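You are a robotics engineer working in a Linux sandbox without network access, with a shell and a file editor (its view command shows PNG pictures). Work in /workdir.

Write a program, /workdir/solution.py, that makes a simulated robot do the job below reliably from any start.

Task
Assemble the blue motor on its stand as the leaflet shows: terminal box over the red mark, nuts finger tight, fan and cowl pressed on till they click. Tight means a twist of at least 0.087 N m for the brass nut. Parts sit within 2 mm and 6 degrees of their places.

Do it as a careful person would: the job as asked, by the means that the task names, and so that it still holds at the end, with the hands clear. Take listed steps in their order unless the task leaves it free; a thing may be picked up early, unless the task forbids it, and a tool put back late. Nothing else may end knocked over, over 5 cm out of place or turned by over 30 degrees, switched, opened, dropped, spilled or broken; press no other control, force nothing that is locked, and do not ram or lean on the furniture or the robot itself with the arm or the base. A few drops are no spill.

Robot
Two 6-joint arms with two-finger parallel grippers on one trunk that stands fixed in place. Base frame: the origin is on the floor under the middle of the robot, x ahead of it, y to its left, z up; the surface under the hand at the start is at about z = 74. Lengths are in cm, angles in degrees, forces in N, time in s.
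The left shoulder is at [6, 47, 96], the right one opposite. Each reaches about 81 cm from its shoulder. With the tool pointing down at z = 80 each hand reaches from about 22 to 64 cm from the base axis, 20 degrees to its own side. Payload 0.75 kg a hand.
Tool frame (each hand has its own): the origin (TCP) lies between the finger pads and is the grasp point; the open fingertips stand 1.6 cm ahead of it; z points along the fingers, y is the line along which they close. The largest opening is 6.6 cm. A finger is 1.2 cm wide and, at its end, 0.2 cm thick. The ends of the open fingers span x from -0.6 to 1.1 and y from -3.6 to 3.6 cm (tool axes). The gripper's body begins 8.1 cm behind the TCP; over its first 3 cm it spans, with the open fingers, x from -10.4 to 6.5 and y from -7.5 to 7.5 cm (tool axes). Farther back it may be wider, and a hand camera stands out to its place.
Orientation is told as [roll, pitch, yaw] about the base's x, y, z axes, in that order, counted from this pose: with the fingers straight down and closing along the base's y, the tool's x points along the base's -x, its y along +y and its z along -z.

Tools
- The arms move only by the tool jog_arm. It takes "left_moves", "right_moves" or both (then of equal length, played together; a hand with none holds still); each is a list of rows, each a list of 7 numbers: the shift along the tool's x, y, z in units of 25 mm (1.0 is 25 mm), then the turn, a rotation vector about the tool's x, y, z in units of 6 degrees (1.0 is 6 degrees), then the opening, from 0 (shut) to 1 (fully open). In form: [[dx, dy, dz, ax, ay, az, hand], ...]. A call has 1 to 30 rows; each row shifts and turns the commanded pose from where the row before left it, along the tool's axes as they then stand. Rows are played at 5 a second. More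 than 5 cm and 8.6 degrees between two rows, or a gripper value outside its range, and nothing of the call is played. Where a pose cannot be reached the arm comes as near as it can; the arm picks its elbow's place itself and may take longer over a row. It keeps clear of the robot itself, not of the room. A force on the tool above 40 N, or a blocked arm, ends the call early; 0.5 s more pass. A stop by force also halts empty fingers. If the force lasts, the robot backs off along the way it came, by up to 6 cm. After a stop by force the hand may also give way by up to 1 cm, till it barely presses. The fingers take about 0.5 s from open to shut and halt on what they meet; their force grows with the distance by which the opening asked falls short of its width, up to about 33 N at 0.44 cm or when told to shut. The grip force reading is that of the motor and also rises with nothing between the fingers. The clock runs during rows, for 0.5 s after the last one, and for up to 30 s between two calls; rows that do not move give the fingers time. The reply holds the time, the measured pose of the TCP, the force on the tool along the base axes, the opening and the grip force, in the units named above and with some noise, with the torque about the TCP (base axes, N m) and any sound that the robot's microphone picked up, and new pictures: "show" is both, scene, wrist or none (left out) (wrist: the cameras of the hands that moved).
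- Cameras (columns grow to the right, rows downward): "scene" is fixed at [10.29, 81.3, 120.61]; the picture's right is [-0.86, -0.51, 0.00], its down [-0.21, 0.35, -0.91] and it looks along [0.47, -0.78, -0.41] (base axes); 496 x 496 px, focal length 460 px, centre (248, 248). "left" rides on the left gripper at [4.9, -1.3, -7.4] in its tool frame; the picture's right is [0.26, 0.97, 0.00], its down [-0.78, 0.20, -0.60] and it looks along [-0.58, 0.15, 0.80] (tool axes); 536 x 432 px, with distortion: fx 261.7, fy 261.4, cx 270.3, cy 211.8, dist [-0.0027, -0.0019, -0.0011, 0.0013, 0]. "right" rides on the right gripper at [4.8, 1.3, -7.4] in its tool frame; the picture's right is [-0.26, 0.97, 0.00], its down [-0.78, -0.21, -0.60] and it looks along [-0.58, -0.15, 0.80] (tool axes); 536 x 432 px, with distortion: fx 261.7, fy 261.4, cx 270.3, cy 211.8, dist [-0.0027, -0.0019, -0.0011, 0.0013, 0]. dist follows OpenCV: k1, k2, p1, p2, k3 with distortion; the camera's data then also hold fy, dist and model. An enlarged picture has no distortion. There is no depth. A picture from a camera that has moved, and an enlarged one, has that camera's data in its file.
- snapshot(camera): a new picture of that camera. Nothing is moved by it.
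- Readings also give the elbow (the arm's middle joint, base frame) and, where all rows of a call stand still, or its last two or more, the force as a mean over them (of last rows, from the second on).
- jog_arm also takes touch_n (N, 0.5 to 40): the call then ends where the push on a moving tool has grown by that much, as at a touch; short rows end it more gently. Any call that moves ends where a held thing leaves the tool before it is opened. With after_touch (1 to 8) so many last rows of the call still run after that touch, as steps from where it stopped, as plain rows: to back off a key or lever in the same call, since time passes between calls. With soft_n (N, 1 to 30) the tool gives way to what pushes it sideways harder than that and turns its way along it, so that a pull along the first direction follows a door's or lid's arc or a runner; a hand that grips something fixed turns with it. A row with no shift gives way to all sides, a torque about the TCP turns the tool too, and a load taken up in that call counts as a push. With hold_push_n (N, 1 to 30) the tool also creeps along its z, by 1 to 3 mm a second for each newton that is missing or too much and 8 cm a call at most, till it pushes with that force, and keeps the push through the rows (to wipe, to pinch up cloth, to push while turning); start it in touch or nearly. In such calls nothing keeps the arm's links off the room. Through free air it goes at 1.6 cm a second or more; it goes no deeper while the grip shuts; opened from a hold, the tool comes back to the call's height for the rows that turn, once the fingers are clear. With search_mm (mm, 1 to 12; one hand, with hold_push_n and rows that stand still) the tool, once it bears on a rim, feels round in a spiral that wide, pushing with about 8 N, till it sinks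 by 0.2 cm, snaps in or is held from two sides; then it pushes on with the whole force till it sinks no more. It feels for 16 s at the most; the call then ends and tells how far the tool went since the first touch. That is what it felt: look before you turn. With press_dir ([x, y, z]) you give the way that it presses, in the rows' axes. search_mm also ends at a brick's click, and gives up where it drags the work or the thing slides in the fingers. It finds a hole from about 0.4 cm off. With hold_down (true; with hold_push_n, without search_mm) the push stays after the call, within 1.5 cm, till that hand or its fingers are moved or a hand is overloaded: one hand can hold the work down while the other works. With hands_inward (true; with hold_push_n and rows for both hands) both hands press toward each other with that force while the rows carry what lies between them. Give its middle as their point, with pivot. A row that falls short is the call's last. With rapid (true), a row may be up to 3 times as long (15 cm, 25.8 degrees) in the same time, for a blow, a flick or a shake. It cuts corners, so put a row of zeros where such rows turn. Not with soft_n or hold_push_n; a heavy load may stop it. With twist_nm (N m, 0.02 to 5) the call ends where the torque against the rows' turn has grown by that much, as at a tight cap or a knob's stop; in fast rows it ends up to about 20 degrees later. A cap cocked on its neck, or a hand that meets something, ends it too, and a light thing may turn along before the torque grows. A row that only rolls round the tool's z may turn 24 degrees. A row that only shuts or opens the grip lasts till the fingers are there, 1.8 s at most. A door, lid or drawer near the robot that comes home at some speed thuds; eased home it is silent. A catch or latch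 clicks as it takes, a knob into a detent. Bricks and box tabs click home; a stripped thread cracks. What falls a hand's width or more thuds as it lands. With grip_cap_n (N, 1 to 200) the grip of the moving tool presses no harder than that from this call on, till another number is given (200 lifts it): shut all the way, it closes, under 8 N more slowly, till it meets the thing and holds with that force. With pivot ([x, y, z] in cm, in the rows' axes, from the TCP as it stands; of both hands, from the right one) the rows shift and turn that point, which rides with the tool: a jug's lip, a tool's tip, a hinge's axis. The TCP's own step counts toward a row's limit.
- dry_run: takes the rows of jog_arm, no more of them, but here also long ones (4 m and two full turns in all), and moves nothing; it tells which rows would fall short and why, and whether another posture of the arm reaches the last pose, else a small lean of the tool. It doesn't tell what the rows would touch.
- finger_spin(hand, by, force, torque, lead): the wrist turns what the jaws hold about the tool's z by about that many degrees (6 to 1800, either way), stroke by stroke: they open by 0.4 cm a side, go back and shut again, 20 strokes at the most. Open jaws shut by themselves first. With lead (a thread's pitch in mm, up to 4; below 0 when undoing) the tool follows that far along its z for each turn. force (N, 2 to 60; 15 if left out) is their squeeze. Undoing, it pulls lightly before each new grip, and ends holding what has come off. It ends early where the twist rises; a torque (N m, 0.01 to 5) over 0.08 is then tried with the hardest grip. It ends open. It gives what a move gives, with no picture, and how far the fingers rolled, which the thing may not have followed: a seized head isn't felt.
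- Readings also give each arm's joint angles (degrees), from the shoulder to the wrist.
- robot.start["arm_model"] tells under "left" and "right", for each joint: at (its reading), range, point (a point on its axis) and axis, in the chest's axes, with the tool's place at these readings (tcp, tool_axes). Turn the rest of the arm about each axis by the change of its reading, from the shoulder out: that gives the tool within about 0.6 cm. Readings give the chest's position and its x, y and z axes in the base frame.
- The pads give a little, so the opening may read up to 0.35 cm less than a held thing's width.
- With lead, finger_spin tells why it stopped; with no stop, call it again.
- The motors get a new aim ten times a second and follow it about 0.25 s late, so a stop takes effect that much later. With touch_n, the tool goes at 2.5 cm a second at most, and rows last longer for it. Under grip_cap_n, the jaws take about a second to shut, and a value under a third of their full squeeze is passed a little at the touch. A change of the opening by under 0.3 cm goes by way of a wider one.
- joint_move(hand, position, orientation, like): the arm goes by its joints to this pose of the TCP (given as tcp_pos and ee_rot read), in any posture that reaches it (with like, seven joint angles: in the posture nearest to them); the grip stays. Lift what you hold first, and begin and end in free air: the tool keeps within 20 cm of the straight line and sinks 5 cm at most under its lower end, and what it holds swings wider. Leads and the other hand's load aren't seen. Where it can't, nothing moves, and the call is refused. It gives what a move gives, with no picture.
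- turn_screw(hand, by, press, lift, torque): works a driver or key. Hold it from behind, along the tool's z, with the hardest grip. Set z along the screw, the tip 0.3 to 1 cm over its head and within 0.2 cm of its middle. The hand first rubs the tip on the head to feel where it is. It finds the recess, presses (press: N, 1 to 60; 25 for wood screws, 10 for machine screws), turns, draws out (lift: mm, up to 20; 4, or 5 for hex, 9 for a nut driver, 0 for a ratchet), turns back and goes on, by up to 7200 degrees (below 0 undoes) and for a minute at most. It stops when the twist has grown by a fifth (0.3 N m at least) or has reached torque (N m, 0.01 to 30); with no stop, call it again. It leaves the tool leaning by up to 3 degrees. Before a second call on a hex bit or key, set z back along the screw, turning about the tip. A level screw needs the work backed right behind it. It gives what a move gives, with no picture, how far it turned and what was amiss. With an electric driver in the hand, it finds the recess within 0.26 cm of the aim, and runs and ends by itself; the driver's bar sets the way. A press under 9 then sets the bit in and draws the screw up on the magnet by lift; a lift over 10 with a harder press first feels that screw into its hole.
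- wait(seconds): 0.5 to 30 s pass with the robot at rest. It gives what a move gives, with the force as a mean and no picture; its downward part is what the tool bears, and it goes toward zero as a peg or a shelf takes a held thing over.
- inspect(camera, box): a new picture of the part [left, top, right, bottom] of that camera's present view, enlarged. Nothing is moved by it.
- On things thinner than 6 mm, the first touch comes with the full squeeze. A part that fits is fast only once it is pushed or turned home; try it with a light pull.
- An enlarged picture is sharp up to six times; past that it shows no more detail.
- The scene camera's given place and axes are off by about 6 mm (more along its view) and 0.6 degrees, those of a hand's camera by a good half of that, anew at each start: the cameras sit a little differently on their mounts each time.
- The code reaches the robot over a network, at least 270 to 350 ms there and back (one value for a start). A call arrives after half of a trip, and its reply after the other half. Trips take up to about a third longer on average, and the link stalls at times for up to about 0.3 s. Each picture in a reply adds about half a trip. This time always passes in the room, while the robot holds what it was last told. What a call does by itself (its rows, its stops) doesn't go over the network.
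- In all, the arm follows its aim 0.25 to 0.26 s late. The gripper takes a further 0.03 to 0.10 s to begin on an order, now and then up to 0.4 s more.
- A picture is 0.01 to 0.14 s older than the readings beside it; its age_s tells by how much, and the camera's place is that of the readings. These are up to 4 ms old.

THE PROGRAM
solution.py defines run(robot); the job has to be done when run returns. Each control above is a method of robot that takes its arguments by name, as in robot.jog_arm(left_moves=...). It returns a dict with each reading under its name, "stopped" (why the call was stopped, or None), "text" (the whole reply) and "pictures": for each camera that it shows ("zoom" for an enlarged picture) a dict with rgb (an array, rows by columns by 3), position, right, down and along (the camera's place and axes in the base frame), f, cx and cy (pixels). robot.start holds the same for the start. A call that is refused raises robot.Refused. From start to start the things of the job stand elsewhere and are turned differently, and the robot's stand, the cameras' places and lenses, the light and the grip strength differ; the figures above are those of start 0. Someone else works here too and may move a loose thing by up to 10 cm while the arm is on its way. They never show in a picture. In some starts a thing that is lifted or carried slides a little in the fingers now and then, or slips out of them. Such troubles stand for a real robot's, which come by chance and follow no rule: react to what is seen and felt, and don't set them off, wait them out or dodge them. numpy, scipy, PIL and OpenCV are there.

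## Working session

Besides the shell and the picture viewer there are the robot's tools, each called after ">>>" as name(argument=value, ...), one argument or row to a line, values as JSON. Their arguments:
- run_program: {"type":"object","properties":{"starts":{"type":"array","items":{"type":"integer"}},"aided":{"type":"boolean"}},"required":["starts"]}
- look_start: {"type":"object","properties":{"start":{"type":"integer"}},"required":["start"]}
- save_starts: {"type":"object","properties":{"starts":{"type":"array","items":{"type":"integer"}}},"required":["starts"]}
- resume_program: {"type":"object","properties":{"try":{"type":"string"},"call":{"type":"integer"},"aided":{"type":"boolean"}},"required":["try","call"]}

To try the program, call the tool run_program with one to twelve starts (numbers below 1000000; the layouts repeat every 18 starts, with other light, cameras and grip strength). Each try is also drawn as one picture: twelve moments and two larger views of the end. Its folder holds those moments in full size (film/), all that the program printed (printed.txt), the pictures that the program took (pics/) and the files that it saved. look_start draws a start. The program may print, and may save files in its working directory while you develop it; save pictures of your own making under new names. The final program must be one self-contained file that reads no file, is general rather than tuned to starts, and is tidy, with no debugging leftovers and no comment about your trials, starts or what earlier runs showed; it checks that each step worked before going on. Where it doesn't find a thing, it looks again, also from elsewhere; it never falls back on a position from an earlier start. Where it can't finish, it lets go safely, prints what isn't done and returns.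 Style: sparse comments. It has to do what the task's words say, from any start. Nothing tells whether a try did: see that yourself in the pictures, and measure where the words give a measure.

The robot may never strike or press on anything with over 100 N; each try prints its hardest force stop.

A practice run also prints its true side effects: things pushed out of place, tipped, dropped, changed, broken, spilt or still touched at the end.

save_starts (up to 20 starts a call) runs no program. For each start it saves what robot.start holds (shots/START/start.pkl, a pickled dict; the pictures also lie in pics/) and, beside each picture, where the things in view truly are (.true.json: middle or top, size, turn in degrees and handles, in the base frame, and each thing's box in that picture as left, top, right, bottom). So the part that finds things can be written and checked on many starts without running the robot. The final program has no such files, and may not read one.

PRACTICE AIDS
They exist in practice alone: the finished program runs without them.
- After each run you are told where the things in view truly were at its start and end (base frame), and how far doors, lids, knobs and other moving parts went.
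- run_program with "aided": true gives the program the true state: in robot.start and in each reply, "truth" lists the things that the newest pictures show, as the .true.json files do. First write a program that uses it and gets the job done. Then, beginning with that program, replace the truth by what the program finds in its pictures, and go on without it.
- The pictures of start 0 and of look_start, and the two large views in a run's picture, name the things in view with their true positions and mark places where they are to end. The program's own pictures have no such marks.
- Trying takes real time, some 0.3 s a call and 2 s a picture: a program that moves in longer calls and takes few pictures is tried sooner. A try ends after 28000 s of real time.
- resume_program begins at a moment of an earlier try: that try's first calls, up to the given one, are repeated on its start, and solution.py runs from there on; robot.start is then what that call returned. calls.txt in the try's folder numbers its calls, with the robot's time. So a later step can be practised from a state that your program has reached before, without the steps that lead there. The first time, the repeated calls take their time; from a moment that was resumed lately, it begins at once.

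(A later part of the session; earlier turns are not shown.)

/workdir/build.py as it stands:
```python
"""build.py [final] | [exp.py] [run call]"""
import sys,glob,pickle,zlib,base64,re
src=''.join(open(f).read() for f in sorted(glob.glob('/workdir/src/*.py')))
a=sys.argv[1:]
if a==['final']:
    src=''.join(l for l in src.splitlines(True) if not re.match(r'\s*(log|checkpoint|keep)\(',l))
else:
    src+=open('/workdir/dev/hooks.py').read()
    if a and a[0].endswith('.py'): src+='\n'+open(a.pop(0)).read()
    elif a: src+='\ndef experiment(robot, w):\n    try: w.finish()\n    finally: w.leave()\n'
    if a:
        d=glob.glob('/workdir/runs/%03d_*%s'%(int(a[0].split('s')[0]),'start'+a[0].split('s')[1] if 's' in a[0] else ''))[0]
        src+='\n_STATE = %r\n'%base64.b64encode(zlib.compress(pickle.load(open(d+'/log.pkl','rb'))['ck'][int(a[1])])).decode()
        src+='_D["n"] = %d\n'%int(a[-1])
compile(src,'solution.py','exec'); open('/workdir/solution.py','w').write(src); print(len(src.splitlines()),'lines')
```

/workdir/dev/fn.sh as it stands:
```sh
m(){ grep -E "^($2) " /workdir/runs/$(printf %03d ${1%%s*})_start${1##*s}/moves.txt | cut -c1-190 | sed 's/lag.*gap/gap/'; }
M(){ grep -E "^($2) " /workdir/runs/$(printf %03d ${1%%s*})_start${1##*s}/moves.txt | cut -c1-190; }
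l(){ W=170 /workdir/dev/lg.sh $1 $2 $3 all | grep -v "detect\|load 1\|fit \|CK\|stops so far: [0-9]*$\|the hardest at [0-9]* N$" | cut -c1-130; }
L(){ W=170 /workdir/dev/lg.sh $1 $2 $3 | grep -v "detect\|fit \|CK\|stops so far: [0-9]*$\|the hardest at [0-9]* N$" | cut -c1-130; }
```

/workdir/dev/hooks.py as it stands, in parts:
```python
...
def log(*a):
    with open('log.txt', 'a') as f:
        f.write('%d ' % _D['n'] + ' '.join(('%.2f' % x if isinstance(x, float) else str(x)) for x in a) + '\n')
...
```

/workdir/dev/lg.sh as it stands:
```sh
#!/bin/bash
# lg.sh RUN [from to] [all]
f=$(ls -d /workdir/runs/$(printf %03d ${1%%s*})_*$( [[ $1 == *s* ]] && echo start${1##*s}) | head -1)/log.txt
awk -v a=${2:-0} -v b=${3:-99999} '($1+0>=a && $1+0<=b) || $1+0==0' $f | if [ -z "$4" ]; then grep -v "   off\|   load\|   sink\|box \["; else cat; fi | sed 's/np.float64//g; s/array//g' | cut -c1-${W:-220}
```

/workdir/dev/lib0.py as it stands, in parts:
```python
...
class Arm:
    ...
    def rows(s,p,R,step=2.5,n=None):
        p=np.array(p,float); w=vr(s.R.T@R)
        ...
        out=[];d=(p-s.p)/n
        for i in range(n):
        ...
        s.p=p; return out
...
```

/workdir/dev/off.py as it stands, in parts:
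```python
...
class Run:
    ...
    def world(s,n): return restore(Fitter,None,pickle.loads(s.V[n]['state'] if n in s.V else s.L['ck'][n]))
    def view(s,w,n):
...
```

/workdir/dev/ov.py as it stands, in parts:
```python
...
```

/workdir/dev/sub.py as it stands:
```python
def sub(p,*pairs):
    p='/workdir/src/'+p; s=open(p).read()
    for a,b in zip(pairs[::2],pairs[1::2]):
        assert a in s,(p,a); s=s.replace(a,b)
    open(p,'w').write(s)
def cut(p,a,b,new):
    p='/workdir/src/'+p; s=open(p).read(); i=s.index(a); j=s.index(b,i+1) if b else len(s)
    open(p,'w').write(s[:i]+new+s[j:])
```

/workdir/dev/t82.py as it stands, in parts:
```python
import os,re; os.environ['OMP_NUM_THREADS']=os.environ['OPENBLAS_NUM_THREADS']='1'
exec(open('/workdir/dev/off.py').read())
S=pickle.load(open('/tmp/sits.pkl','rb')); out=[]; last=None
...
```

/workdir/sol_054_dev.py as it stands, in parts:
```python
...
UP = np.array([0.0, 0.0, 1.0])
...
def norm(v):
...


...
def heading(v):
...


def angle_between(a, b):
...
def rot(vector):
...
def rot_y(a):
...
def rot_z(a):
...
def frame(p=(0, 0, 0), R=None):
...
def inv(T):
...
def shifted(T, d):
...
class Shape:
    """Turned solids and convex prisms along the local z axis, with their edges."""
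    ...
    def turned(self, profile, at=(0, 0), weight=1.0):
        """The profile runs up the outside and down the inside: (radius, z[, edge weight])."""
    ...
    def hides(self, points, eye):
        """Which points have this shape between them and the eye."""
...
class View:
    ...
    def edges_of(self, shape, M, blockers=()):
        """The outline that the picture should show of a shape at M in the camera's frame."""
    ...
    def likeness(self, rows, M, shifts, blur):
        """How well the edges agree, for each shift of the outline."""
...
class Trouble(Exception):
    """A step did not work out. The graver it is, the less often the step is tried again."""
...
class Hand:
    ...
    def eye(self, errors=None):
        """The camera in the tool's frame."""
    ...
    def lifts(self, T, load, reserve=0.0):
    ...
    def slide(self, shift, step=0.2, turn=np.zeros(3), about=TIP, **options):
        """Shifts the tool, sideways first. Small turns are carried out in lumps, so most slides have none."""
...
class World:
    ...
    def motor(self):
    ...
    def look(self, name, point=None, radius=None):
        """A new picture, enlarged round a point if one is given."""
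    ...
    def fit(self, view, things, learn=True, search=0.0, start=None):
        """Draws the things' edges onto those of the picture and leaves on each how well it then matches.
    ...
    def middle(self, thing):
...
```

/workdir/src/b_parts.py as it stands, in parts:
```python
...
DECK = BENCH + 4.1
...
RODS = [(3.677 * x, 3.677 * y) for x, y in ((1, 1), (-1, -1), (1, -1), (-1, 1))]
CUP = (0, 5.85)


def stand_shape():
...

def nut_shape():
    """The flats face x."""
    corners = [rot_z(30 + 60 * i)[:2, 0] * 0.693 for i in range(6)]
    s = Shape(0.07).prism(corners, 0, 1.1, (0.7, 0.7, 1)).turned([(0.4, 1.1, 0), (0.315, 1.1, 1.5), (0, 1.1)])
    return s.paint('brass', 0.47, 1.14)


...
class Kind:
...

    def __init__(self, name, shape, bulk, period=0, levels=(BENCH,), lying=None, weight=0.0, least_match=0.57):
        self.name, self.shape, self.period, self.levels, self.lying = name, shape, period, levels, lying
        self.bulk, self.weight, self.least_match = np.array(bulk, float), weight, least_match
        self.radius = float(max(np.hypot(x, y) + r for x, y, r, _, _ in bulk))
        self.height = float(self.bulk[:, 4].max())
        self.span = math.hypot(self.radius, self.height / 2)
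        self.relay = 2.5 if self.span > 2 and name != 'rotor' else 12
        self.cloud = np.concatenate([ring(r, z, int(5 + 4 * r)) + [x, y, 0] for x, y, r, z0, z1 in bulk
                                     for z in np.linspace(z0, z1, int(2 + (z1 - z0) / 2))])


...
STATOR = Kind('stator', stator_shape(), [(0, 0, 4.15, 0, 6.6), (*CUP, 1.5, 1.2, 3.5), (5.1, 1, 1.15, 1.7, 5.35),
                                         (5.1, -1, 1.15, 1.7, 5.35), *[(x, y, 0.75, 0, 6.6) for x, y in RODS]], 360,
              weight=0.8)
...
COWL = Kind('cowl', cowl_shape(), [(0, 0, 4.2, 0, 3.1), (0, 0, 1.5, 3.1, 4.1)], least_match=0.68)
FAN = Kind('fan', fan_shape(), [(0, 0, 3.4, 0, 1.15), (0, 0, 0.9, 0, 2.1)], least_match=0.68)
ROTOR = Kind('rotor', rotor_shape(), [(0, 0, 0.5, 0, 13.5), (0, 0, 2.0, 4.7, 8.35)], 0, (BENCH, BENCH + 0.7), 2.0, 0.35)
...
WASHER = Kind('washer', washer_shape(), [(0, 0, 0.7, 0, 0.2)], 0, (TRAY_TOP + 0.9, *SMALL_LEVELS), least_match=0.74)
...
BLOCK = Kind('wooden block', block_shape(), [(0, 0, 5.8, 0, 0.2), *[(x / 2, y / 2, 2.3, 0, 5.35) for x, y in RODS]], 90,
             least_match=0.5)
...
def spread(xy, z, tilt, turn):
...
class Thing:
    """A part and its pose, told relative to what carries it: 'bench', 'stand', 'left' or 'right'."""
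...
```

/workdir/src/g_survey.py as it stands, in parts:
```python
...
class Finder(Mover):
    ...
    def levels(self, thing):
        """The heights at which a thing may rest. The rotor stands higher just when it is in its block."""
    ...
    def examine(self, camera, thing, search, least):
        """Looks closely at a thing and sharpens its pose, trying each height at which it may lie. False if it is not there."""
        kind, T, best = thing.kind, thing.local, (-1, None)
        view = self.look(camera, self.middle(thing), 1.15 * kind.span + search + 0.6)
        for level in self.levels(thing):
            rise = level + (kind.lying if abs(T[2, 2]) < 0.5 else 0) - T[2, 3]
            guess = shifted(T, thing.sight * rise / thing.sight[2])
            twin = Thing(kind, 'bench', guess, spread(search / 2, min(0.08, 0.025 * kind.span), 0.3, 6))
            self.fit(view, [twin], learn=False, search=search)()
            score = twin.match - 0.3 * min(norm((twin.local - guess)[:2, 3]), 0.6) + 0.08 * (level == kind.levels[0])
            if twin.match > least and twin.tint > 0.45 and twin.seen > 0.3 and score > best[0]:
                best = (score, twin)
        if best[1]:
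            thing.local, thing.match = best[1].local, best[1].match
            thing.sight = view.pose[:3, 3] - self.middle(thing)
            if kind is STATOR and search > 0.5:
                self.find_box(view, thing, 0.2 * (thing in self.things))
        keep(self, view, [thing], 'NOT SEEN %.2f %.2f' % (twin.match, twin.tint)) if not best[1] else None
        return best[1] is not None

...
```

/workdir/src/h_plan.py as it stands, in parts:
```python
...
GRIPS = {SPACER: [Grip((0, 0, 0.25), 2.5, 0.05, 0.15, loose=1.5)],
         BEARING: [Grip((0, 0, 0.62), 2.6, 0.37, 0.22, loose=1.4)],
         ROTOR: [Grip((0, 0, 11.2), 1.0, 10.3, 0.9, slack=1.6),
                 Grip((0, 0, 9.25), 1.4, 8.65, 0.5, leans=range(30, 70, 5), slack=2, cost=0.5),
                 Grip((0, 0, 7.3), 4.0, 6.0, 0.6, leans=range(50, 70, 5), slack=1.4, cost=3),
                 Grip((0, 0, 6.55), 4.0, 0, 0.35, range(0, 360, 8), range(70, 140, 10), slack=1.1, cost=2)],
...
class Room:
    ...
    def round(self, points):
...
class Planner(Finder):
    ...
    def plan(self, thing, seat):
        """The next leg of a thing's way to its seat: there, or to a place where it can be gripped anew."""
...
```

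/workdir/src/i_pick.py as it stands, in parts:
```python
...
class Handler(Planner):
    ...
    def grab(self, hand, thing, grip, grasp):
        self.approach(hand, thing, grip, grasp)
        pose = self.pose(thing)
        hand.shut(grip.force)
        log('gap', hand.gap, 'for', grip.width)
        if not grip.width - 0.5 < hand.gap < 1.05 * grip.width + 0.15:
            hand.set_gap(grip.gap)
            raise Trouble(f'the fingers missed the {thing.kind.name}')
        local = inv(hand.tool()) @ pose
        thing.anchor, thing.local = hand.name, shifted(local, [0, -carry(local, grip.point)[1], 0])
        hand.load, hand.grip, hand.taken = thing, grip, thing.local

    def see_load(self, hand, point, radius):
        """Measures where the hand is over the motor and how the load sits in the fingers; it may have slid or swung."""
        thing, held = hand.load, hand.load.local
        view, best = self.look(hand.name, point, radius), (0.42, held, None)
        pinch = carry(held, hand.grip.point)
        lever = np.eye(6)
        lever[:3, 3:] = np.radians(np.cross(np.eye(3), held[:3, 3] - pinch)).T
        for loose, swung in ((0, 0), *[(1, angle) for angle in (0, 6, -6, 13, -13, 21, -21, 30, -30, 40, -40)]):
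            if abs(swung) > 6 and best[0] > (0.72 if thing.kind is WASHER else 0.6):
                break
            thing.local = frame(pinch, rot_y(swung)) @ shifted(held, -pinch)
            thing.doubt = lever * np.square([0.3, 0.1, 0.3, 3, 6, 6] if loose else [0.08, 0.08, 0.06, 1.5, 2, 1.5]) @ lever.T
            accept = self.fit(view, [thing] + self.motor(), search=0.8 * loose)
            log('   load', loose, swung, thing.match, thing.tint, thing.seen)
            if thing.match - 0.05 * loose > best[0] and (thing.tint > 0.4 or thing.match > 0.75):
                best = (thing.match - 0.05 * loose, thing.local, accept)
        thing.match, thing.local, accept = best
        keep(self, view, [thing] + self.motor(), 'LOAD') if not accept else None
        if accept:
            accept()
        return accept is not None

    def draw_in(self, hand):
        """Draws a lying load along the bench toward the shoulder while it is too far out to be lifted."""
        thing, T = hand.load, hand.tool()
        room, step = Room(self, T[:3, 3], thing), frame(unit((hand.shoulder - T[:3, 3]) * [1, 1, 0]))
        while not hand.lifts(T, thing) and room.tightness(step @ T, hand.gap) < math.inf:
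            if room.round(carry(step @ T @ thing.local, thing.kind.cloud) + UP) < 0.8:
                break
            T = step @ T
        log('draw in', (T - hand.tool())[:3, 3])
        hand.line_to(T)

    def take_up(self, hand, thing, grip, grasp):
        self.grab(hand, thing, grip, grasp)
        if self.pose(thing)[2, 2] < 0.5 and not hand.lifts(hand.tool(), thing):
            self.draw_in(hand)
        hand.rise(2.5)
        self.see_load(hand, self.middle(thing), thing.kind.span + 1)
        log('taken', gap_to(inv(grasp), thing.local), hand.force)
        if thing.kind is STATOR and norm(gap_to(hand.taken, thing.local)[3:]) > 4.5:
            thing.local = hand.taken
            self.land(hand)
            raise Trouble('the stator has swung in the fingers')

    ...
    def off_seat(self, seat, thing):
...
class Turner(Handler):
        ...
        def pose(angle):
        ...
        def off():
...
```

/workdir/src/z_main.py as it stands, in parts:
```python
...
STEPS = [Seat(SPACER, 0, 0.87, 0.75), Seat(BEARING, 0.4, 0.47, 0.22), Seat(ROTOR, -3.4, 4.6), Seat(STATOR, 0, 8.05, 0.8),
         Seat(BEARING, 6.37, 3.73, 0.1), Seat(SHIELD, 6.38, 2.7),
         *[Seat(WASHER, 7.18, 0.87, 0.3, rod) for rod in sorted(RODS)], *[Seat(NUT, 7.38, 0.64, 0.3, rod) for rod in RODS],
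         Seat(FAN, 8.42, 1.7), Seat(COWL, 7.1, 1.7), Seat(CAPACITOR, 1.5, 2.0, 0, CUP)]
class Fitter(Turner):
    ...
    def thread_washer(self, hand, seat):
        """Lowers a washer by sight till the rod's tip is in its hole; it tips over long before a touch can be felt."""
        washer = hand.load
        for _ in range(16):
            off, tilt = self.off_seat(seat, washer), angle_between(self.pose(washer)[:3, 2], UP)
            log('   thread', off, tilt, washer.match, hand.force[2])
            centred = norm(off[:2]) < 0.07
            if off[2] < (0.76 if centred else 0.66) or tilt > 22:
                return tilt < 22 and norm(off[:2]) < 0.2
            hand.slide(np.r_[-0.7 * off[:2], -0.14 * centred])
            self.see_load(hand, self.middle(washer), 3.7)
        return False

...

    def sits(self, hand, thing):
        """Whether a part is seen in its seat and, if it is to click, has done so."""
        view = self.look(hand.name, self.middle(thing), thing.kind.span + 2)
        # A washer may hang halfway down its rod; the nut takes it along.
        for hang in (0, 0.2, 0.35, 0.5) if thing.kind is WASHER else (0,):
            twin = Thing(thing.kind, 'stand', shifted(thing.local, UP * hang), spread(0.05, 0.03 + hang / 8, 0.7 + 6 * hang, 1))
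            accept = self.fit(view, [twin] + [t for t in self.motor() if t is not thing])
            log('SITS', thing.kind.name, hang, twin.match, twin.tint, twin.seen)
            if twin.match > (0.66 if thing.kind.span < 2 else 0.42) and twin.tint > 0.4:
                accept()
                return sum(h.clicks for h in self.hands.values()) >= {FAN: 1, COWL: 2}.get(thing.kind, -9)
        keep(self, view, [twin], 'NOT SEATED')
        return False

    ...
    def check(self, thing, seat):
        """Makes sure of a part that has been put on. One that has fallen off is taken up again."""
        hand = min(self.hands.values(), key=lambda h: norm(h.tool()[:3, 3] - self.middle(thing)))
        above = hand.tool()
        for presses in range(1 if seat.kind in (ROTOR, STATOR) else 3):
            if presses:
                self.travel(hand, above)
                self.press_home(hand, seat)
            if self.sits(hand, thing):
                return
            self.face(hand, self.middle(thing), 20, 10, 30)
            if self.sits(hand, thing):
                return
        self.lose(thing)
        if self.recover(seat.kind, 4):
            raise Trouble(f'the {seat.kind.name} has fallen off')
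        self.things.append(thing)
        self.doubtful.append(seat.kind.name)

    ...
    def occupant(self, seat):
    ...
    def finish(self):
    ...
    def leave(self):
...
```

```bash
cd /workdir; . dev/fn.sh; l 55s162 202 264 | grep -E "bring|sink" | awk '{print}' | cut -c1-70 | awk 'NR%2==0' | head -30; echo; l 55s180 170 256 | grep -E "bring|sink"| cut -c1-70 | awk 'NR%2==0'; ls runs/055_start162/film; python dev/ov.py 55s162 177,180,182,204 4 340
```

```text
221    sink [-0.14  0.11 -0.49] [ 3.  -3.2 -2.2]
223    sink [-0.03 -0.08  0.12] [ 2.8 -2.1 -1.9]
224    sink [-0.07 -0.   -3.81] [-0.4 -0.9 -0.4]
226    sink [-0.19 -0.01 -2.25] [ 2.2 -0.7 -0.5]
228    sink [-0.34  0.01 -1.62] [-5.6  5.3  6.1]
230    sink [-0.8   0.1  -1.59] [-0.6 -0.9  6. ]
232    sink [-0.95  0.1  -1.6 ] [ 1.6 -2.   6.7]
234    sink [-0.95  0.1  -1.6 ] [-3.8  5.7  7.7]
236 bring 7.46 165
246    sink [-0.19  0.18 -0.43] [-0.3  1.1  0.1]
248    sink [-0.09 -0.01  0.  ] [ 0.8 -1.8 -0.7]
249    sink [-0.1  -0.03 -3.71] [-0.7  0.2 -0.7]
251    sink [-0.17 -0.1  -2.09] [-2.2  3.9  0.9]
253    sink [-0.35  0.01 -1.62] [-7.   7.9  4.4]
255    sink [-0.52  0.02 -1.6 ] [-6.4  7.5  6.5]
257    sink [-0.84  0.1  -1.61] [-6.4  7.8  8.3]
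259    sink [-1.16  0.04 -1.59] [-3.5  4.4  6.6]
261    sink [-1.29  0.05 -1.5 ] [-2.   3.6  7.7]
263    sink [-1.33  0.09 -1.48] [-1.4  2.7  7.1]

182    sink [-0.01 -0.02 -0.63] [ 8.1 -7.8 -6.7]
184    sink [-0.17 -0.01 -0.46] [ 4.5 -4.7 -2.6]
186    sink [-0.06  0.06 -0.1 ] [ 2.6 -3.2 -2.3]
187    sink [-0.05  0.08 -4.76] [ 0.2 -1.1 -0.6]
189    sink [-0.2   0.11 -3.46] [-2.4  1.6  3.7]
191    sink [-0.12  0.11 -1.93] [-1.   0.5  0.4]
193    sink [-0.31  0.15 -1.64] [-4.5  3.4  6.1]
195    sink [-0.45  0.16 -1.65] [-5.2  5.1  7.9]
197    sink [-0.75  0.15 -1.58] [ 0.1 -0.4  7.1]
199 bring 7.09 180
210    sink [-0.03 -0.   -0.19] [-5.3  7.8 -0.8]
212    sink [-0.09  0.15 -0.04] [ 0.5 -1.2 -2. ]
213    sink [-0.07  0.12 -3.76] [ 0.8 -1.4 -0.3]
215    sink [-0.14  0.03 -2.02] [-0.3  1.1  0.3]
217    sink [-0.31  0.03 -1.68] [-6.4  6.8  6.2]
219    sink [-0.8   0.08 -1.63] [-3.8  4.3  4.8]
221    sink [-0.99  0.04 -1.61] [0.3 2.5 7.4]
223    sink [-0.92  0.09 -1.61] [-3.8  5.6  7.6]
231    sink [-0.06 -0.02 -0.4 ] [-14.1   4.   -0.9]
233    sink [-0.11  0.02 -0.11] [ 0.2  0.4 -0.3]
234    sink [-0.04 -0.01 -4.61] [ 2.1 -1.2 -2.8]
236    sink [-0.02  0.04 -2.65] [ 1.9 -2.2 -1. ]
238    sink [-0.07  0.19 -1.66] [-12.2   5.3   4.9]
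240    sink [-0.14  0.28 -1.64] [-13.5   5.4   4.6]
242    sink [-0.17  0.48 -1.65] [-14.8   6.4   6. ]
244    sink [-0.19  0.6  -1.64] [-13.7   5.1   5.4]
246    sink [-0.29  0.97 -1.59] [-1.  -0.3  4.6]
248    sink [-0.29  1.08 -1.61] [-16.3   6.1   7.5]
250    sink [-0.3   1.19 -1.52] [-11.    2.9   6.1]
252    sink [-0.3   1.21 -1.52] [-16.1   6.5   6.4]
254    sink [-0.38  1.33 -1.51] [-1.7  1.3  6.1]
256 bring 7.86 240
00_0s.png
01_24s.png
02_50s.png
03_78s.png
04_107s.png
05_139s.png
06_172s.png
07_217s.png
08_270s.png
09_339s.png
10_424s.png
11_517s.png
3
```

View /tmp/a.png

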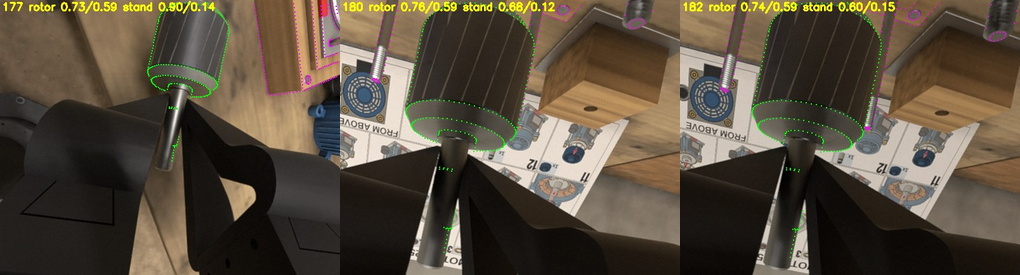

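```bash
cd /workdir; cat > dev/t83.py <<'E'
"""lying rotor: as believed vs flipped"""
import os,re; os.environ['OMP_NUM_THREADS']=os.environ['OPENBLAS_NUM_THREADS']='1'
exec(open('/workdir/dev/off.py').read())
FLIP=frame(UP*13.03,rot([180,0,0]))
ds=[d for d in sorted(glob.glob('/workdir/runs/05[1-5]*')) if int(d.split('start')[1])%18<2]
for d in ds[int(sys.argv[1])::2]:
    R=Run(os.path.basename(d)); row=[]; done=set()
    for n,txt,_ in R.L['ov']:
        if not re.fullmatch(r'rotor (\S+)/(\S+)',txt) or n in done: continue
        done.add(n); nx=[k for k in R.V if k>n]
        if not nx: continue
        w=R.world(nx[0]); v=R.view(w,n)
        c=[t for t in w.things if t.kind is ROTOR and t.anchor=='bench' and t.local[2,2]<.5]
        if not c:
            w=R.world(n); v=R.view(w,n); c=[t for t in w.things if t.kind is ROTOR and t.anchor=='bench' and t.local[2,2]<.5]
        if not c: continue
        res=[]
        for F in (np.eye(4),FLIP):
            tw=Thing(ROTOR,'bench',c[0].local@F,spread(.4,.08,.3,6)); w.fit(v,[tw],learn=False,search=.8)()
            M=inv(v.pose)@tw.local; rows=v.edges_of(tw.shape,M)[0]; rows=rows[np.abs(rows[:,2]-6.5)>2]
            res+=[tw.match,v.likeness(rows,M,np.zeros((1,3)),max(1,.04*v.f/M[2,3]))[0]]
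        row.append('%d[%d] %d/%d %d/%d'%(n,heading(c[0].local[:,2]),*(100*np.array(res)[[0,2,1,3]])))
        if len(row)>5: break
    print(d[-3:],' | '.join(row))
E
python dev/t83.py 0 > /tmp/o0 & python dev/t83.py 1 >/tmp/o1; wait; cat /tmp/o0 /tmp/o1; sed -n '/def levels/,/def examine/p' src/g_survey.py
```

```text
t55 54[95] 75/64 48/21 | 130[95] 80/69 45/23 | 132[95] 81/71 55/36
t73 52[95] 71/61 39/17 | 136[95] 75/66 39/17 | 138[95] 80/67 51/30
t90 56[90] 65/36 37/26 | 139[90] 83/67 42/21 | 142[90] 77/65 38/19
109 54[95] 67/59 32/14 | 131[95] 71/65 40/19 | 133[95] 75/63 45/28
127 53[95] 70/62 39/17 | 136[95] 75/65 39/15 | 138[95] 78/68 47/29
145 54[95] 66/56 38/17 | 133[95] 73/65 40/18 | 135[95] 76/66 48/30
180 66[-90] 66/72 20/33 | 135[-90] 57/73 20/32 | 137[-90] 65/74 25/31 | 152[179] 47/28 23/24 | 162[178] 66/75 12/35 | 164[178] 57/73 12/35
t72 56[90] 74/56 42/11 | 135[90] 74/62 38/10 | 138[90] 76/67 33/14
108 159[90] 73/59 33/9 | 161[90] 71/61 35/8 | 163[90] 76/64 33/12 | 179[89] 28/20 19/5 | 194[90] 77/66 36/20 | 196[90] 78/67 36/29
t91 54[95] 69/61 36/17 | 137[95] 72/65 37/16 | 140[95] 78/66 45/26
126 154[90] 74/59 39/12 | 156[90] 67/59 34/12 | 159[90] 75/67 34/14 | 172[90] 11/26 11/20 | 187[90] 73/67 35/27 | 189[90] 73/66 40/33
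144 155[90] 75/61 41/13 | 157[90] 70/61 39/15 | 160[90] 74/65 32/14 | 180[90] 22/28 16/8 | 196[90] 73/64 33/23 | 198[90] 73/65 37/30
162 63[-90] 60/65 15/26 | 136[-90] 50/61 19/25 | 139[-90] 56/62 25/24 | 153[-120] 22/20 19/31 | 167[-121] 63/69 12/38 | 170[-121] 55/68 7/37
198 162[89] 74/61 37/13 | 164[89] 70/59 35/10 | 166[89] 74/67 33/15 | 179[89] 23/29 20/14 | 194[90] 69/61 36/24 | 197[90] 72/63 35/21
    def levels(self, thing):
        """The heights at which a thing may rest. The rotor stands higher just when it is in its block."""
        for block in self.things:
            if thing.kind is ROTOR and block.kind is BLOCK:
                return [ROTOR.levels[norm((self.middle(block) - self.middle(thing))[:2]) < 3]]
        return thing.kind.levels

    def examine(self, camera, thing, search, least):
```

```bash
cd /workdir; python - <<'E'
import glob,re,collections,numpy as np
G=collections.defaultdict(list)
for f in glob.glob('runs/05[2-5]*/log.txt'):
    for m in re.finditer(r'\d+ gap (\S+) for (\S+)',open(f).read()): G[m[2]].append(float(m[1])-float(m[2]))
for k,a in sorted(G.items()): a=np.sort(a); print(k,len(a),a[:5].round(2),np.median(a).round(2),a[-3:].round(2))
E
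python - <<'E'
exec(open('/workdir/dev/sub.py').read())
sub('g_survey.py','''        for level in self.levels(thing):
            rise =''','''        ends = [T, T @ END_FOR_END] if kind is ROTOR and T[2, 2] < 0.5 else [T]
        for T, level in ((T, level) for T in ends for level in self.levels(thing)):
            rise =''',
'''        for block in self.things:
            if thing.kind is ROTOR and block.kind is BLOCK:
                return [ROTOR.levels[norm((self.middle(block) - self.middle(thing))[:2]) < 3]]
        return thing.kind.levels''','''        for block in self.things:
            if thing.kind is ROTOR and block.kind is BLOCK:
                return [ROTOR.levels[norm((self.middle(block) - self.middle(thing))[:2]) < 3]]
        return thing.kind.levels if thing.local[2, 3] < DECK + 2 else [thing.local[2, 3]]''')
sub('b_parts.py','''CUP = (0, 5.85)
''','''CUP = (0, 5.85)
END_FOR_END = frame(UP * 13.03, rot_y(180))
''','''def nut_shape():''','''def lug_hole_shape():
    """What a washer hides."""
    return Shape(0.08).turned([(0.72, -0.1, 0), (0.72, -0.02, 0), (0.44, 0), (0.36, -0.09, 0)])


def nut_shape():''')
sub('i_pick.py','''search=0.8 * loose)''','''search=min(0.8, 2 * thing.kind.height) * loose)''',
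'''    def draw_in(self, hand):
        """Draws a lying load along the bench toward the shoulder while it is too far out to be lifted."""''',
'''    def draw_in(self, hand, below):
        """Draws a load toward the shoulder while it is too far out to be lifted, keeping so much room below it."""''',
'''while not hand.lifts(T, thing) and''','''while not hand.lifts(T, thing, 5 * below) and''',
'''thing.kind.cloud) + UP) < 0.8:''','''thing.kind.cloud) + UP * (1 - below)) < 0.8:''',
'''            self.draw_in(hand)
        hand.rise(2.5)
''','''            self.draw_in(hand, 0)
            hand.rise(5)
            self.draw_in(hand, 1.8)
        else:
            hand.rise(2.5)
''')
sub('z_main.py','''        """Lowers a washer by sight till the rod's tip is in its hole; it tips over long before a touch can be felt."""
        washer = hand.load
        for _ in range(16):
            off, tilt = self.off_seat(seat, washer), angle_between(self.pose(washer)[:3, 2], UP)
            log('   thread', off, tilt, washer.match, hand.force[2])
            centred = norm(off[:2]) < 0.07
            if off[2] < (0.76 if centred else 0.66) or tilt > 22:
                return tilt < 22 and norm(off[:2]) < 0.2
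            hand.slide(np.r_[-0.7 * off[:2], -0.14 * centred])
''','''        """Lowers a washer by sight till the rod stands in its hole; it tips over long before a touch can be felt."""
        washer = hand.load
        for _ in range(20):
            off, tilt = self.off_seat(seat, washer), self.pose(washer)[:2, 2]
            log('   thread', off, math.degrees(math.asin(norm(tilt))), washer.match, hand.force[2])
            if off[2] + 0.3 * norm(tilt) < 0.54 or norm(tilt) > 0.65:
                return norm(tilt) < 0.45 and norm(off[:2]) < 0.25
            aside = off[:2] + 0.35 * tilt  # the rod bears on the side that tips up
            hand.slide(np.r_[-0.7 * aside, -0.14 * (norm(aside) < 0.07 + 0.15 * norm(tilt))])
''',
'''    def sits(self, hand, thing):
        """Whether a part is seen in its seat and, if it is to click, has done so."""
        view = self.look(hand.name, self.middle(thing), thing.kind.span + 2)
        # A washer may hang halfway down its rod; the nut takes it along.
        for hang in (0, 0.2, 0.35, 0.5) if thing.kind is WASHER else (0,):
            twin = Thing(thing.kind, 'stand', shifted(thing.local, UP * hang), spread(0.05, 0.03 + hang / 8, 0.7 + 6 * hang, 1))
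            accept = self.fit(view, [twin] + [t for t in self.motor() if t is not thing])
            log('SITS', thing.kind.name, hang, twin.match, twin.tint, twin.seen)
            if twin.match > (0.66 if thing.kind.span < 2 else 0.42) and twin.tint > 0.4:
                accept()
                return sum(h.clicks for h in self.hands.values()) >= {FAN: 1, COWL: 2}.get(thing.kind, -9)
''','''    def round_rod(self, view, washer):
        """Whether a washer is round its rod; halfway down will do, as the nut takes it along."""
        def fitted(shift, doubt, shape=None):
            twin = Thing(WASHER, 'stand', washer.local @ shift, doubt, shape)
            self.fit(view, [twin, self.stand], learn=False)()
            return twin

        self.fit(view, [t for t in self.motor() if t is not washer])()
        level = max(fitted(frame(UP * hang), spread(0.05, 0.03 + hang / 8, 0.7 + 6 * hang, 1)).match
                    for hang in (0, 0.2, 0.35, 0.5))
        leaning = max((fitted(frame(R=rot_z(side)) @ frame([0.28, 0, 0.53], rot_y(48)), spread(0.12, 0.08, 12, 12))
                       for side in range(0, 360, 45)), key=lambda twin: twin.match)
        bare = fitted(np.eye(4), spread(0.02, 0.02, 0.1, 1), lug_hole_shape()).match
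        log('SITS washer 0', level, leaning.match, bare)
        if leaning.match > max(0.7, level + 0.15) and bare < 0.85:
            washer.anchor, washer.local, washer.match = 'bench', self.pose(leaning), 1
            raise Trouble('a washer has slid off the tip and leans on its rod')
        return level > max(0.6, leaning.match + 0.03) and bare < 0.55

    def sits(self, hand, thing):
        """Whether a part is seen in its seat and, if it is to click, has done so."""
        view = self.look(hand.name, self.middle(thing), thing.kind.span + 2)
        if thing.kind is WASHER:
            return self.round_rod(view, thing)
        twin = Thing(thing.kind, 'stand', thing.local, spread(0.05, 0.03, 0.7, 1))
        accept = self.fit(view, [twin] + [t for t in self.motor() if t is not thing])
        log('SITS', thing.kind.name, 0, twin.match, twin.tint, twin.seen)
        if twin.match > (0.66 if thing.kind.span < 2 else 0.42) and twin.tint > 0.4:
            accept()
            return sum(h.clicks for h in self.hands.values()) >= {FAN: 1, COWL: 2}.get(thing.kind, -9)
''','''range(1 if seat.kind in (ROTOR, STATOR) else 3)''','''range(1 if seat.kind in (ROTOR, STATOR, WASHER) else 3)''')
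E
. dev/fn.sh; grep "CK" runs/055_start157/log.txt | awk '$1>360 && $1<410' | cut -c1-60;  grep "CK" runs/055_start160/log.txt | awk '$1>360 && $1<410' | cut -c1-60; grep CK runs/054_start126/log.txt | awk '$1>490 && $1<530' | cut -c1-60; grep CK runs/055_start180/log.txt | awk '$1>120 && $1<160' | cut -c1-60; sed -n '/^def run/,$p' dev/hooks.py; tail -30 dev/hooks.py | head -5
```

```text
1.00 47 [-0.09 -0.08 -0.08 -0.08 -0.08] -0.06 [0.34 0.34 0.34]
1.20 143 [-1.2  -0.11 -0.11 -0.11 -0.11] -0.08 [-0.07 -0.07 -0.07]
1.36 160 [-0.16 -0.16 -0.15 -0.15 -0.14] -0.09 [-0.03 -0.03 -0.03]
1.40 12 [-0.46 -0.45 -0.08 -0.07 -0.07] -0.07 [-0.07 -0.04 -0.04]
1.80 34 [-0.23 -0.21 -0.2  -0.2  -0.2 ] -0.15 [-0.11 -0.1  -0.1 ]
2.15 7 [-0.19 -0.16 -0.12 -0.09 -0.07] -0.09 [-0.07 -0.04 -0.03]
2.50 95 [-0.18 -0.17 -0.17 -0.17 -0.17] -0.13 [-0.07 -0.06 -0.05]
2.60 87 [-0.21 -0.21 -0.2  -0.19 -0.19] -0.15 [-0.1 -0.1 -0.1]
2.65 6 [0.   0.   0.   0.01 0.04] 0.01 [0.01 0.04 0.04]
3.00 59 [-0.15 -0.15 -0.15 -0.15 -0.14] -0.11 [-0.08 -0.07 -0.06]
3.60 84 [-0.09 -0.09 -0.09 -0.09 -0.08] -0.05 [0.05 0.05 0.06]
4.00 7 [-0.09 -0.08 -0.08 -0.07 -0.07] -0.07 [-0.07 -0.06 -0.06]
4.15 76 [-0.05 -0.05 -0.05 -0.04 -0.04] 0.03 [0.09 0.09 0.1 ]
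361 === CK hover real 901 cpu 59 clock 671.00
367 === CK leg real 914 cpu 60 clock 679.90
369 === CK step 7 washer real 917 cpu 61 clock 682.30
393 === CK hover real 978 cpu 64 clock 728.20
397 === CK leg real 988 cpu 65 clock 735.10
361 === CK hover real 842 cpu 55 clock 641.80
369 === CK leg real 861 cpu 57 clock 652.90
371 === CK step 7 washer real 863 cpu 57 clock 655.00
392 === CK hover real 905 cpu 60 clock 691.80
398 === CK leg real 918 cpu 61 clock 700.40
492 === CK leg real 974 cpu 117 clock 924.50
494 === CK step 9 washer real 976 cpu 118 clock 926.40
515 === CK hover real 1005 cpu 120 clock 966.80
520 === CK step 9 washer real 1016 cpu 122 clock 974.60
125 === CK hover real 258 cpu 34 clock 216.40
129 === CK leg real 266 cpu 34 clock 222.70
131 === CK step 2 rotor real 268 cpu 35 clock 224.70
148 === CK step 2 rotor real 307 cpu 40 clock 262.80
def run(robot):
    install(); r = _Robot(robot)
    try:
        if 'experiment' in globals():
            w = None
            if _STATE:
                w = restore(Fitter, r, _pk.loads(_zl.decompress(_b64.b64decode(_STATE))))
                for h in w.hands.values(): h.take(robot.start)
            experiment(r, w)
        else: _run(r)
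    except Exception:
        log(_tb.format_exc()); print(_tb.format_exc()[-900:])
    finally:
        log('END real', round(_time.time() - _D['t0']), 'cpu', round(_time.process_time()), 'clock', _D['clock'])
        _pk.dump({k: _D[k] for k in ('views', 'ov', 'ck')}, open('log.pkl', 'wb'))
_STATE = None
        if found:
            log('  detect', kind.name, [(t.local[:3, 3].round(1).tolist(), round(t.match, 2)) for t in found], '%.1fs' % (_time.time() - t0))
            keep(w, view, found, 'det ' + kind.name)
        return found
    @_wrap(Hand, 'send')
```

```bash
cd /workdir; python - <<'E'
exec(open('/workdir/dev/sub.py').read())
sub('i_pick.py','grip.width - 0.5 < hand.gap','grip.width - 0.36 < hand.gap')
E
cat > dev/x30.py <<'E'
def experiment(robot, w):
    del STEPS[8:]
    try: w.finish()
    finally: w.leave()
E
python build.py dev/x30.py 55s157 397; cat > dev/t84.py <<'E'
exec(open('/workdir/dev/off.py').read())
def log(*a): print(*a)
for r,ck,n in (('055_start157',397,398),('055_start160',398,399)):
    R=Run(r); w=R.world(ck); v=R.view(w,n); t=w.occupant(STEPS[7])
    try: print(w.round_rod(v,t))
    except Trouble as e: print(e,t.local)
    t0=time.time(); p=w.plan(t,STEPS[7]); print(p.cost,p.hand.name,GRIPS[WASHER].index(p.grip),angle_between(p.grasp[:3,2],-UP),angle_between((t.local@p.grasp)[:3,2],-UP),p.seat.point,time.time()-t0)
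E
python dev/t84.py
```

```text
2320 lines
SITS washer 0 0.5631718727275972 0.9094925129412765 0.13042002864790733
a washer has slid off the tip and leans on its rod [[-0.21 -0.75 -0.62 58.23]
 [ 0.37 -0.65  0.66  9.56]
 [-0.91 -0.09  0.41 85.81]
 [ 0.    0.    0.    1.  ]]
13.469912377624938 left 0 30.000000000198483 35.723554554390724 [-3.68  3.68  7.18] 0.1265559196472168
SITS washer 0 0.5094852600230163 0.7671740454682234 0.09335204617632477
a washer has slid off the tip and leans on its rod [[-0.2  -0.93 -0.31 53.63]
 [ 0.6  -0.37  0.71  4.65]
 [-0.77 -0.04  0.63 85.81]
 [ 0.    0.    0.    1.  ]]
10.292154593073928 left 0 20.000000000314866 31.395389519592484 [-3.68  3.68  7.18] 0.10786080360412598
```

```bash
cd /workdir; python - <<'E'
exec(open('/workdir/dev/sub.py').read())
sub('b_parts.py','lying=None, weight','lying=0.0, weight')
E
python build.py dev/x30.py 55s157 397
```

```text
2320 lines
```

>>> resume_program(
  try="055_start157",
  call=397,
  aided=true,
)

```text
start 157: the program ran to its end; ended at 815 s after 45 calls; force stops 0; side effects: none; picture: runs/056_start157/film.png
truly, at the start (base frame, cm): rotor middle [69.0, 36.4, 80.7], turned 142.0 degrees; spacer ring middle [40.1, 37.7, 75.9], turned -92.0 degrees; ball bearing middle [39.5, 31.7, 75.4], turned -92.0 degrees; ball bearing middle [39.3, 25.7, 75.4], turned -92.0 degrees; stator middle [56.8, -6.3, 77.3], turned -106.0 degrees; end shield middle [41.0, -4.6, 75.1], turned -132.0 degrees; run capacitor middle [42.1, 16.7, 76.6], turned -143.0 degrees; tie rod washer middle [43.9, 38.7, 76.0], turned -92.0 degrees; tie rod washer middle [43.8, 33.9, 76.0], turned -92.0 degrees; tie rod washer middle [43.6, 29.1, 76.0], turned -92.0 degrees; tie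 rod washer middle [43.4, 24.4, 76.0], turned -92.0 degrees; cooling fan middle [65.3, 45.9, 75.0], turned -67.0 degrees; fan cowl middle [44.0, -22.9, 76.1], turned -26.0 degrees; brass nut middle [35.6, 37.5, 75.5], turned 104.0 degrees; brass nut middle [35.8, 34.2, 75.5], turned -75.0 degrees; brass nut middle [35.6, 29.4, 75.5], turned -58.0 degrees
truly, at the end (base frame, cm): rotor middle [54.7, 13.0, 81.5], turned 129.0 degrees; spacer ring middle [54.6, 12.9, 78.3], turned -78.0 degrees; ball bearing middle [54.7, 13.0, 78.9], turned -60.0 degrees; ball bearing middle [54.7, 13.0, 84.9], turned -92.0 degrees; stator middle [53.8, 11.5, 81.4], turned -90.0 degrees; end shield middle [54.7, 13.0, 85.4], turned -90.0 degrees; run capacitor middle [42.1, 16.7, 76.6], turned -143.0 degrees; tie rod washer middle [58.4, 16.6, 85.4], turned -98.0 degrees; tie rod washer middle [58.4, 9.2, 85.4], turned 136.0 degrees; tie rod washer middle [43.7, 29.1, 76.0], turned -93.0 degrees; tie rod washer middle [43.5, 24.3, 76.0], turned -93.0 degrees; cooling fan middle [65.3, 45.9, 75.0], turned -67.0 degrees; fan cowl middle [44.0, -22.9, 76.1], turned -26.0 degrees; brass nut middle [35.8, 37.4, 75.5], turned 104.0 degrees; brass nut middle [36.0, 34.2, 75.5], turned -76.0 degrees; brass nut middle [35.8, 29.4, 75.5], turned -59.0 degrees
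```

```bash
cd /workdir; . dev/fn.sh; L 56s157 390 450 | head; python build.py
```

```text
398 SITS washer 0 0.55 0.74 0.11
398 TROUBLE a washer has slid off the tip and leans on its rod
399 plan washer 11.51 left 20.00 [-3.68  3.68  7.18]
408 gap 1.29 for 1.36
410 taken [ 0.01  0.01 -0.06  2.71  0.68 -0.38] [ 0.1  0.2 -4.9]
410 bring 3.35 135
422    thread [0.   0.   0.82] 1.13 0.92 -0.37
424    thread [0.11 0.02 0.78] 1.33 0.92 2.30
426    thread [0.05 0.05 0.6 ] 1.59 0.91 2.65
428    thread [0.05 0.05 0.61] 2.30 0.91 1.01
2312 lines
```

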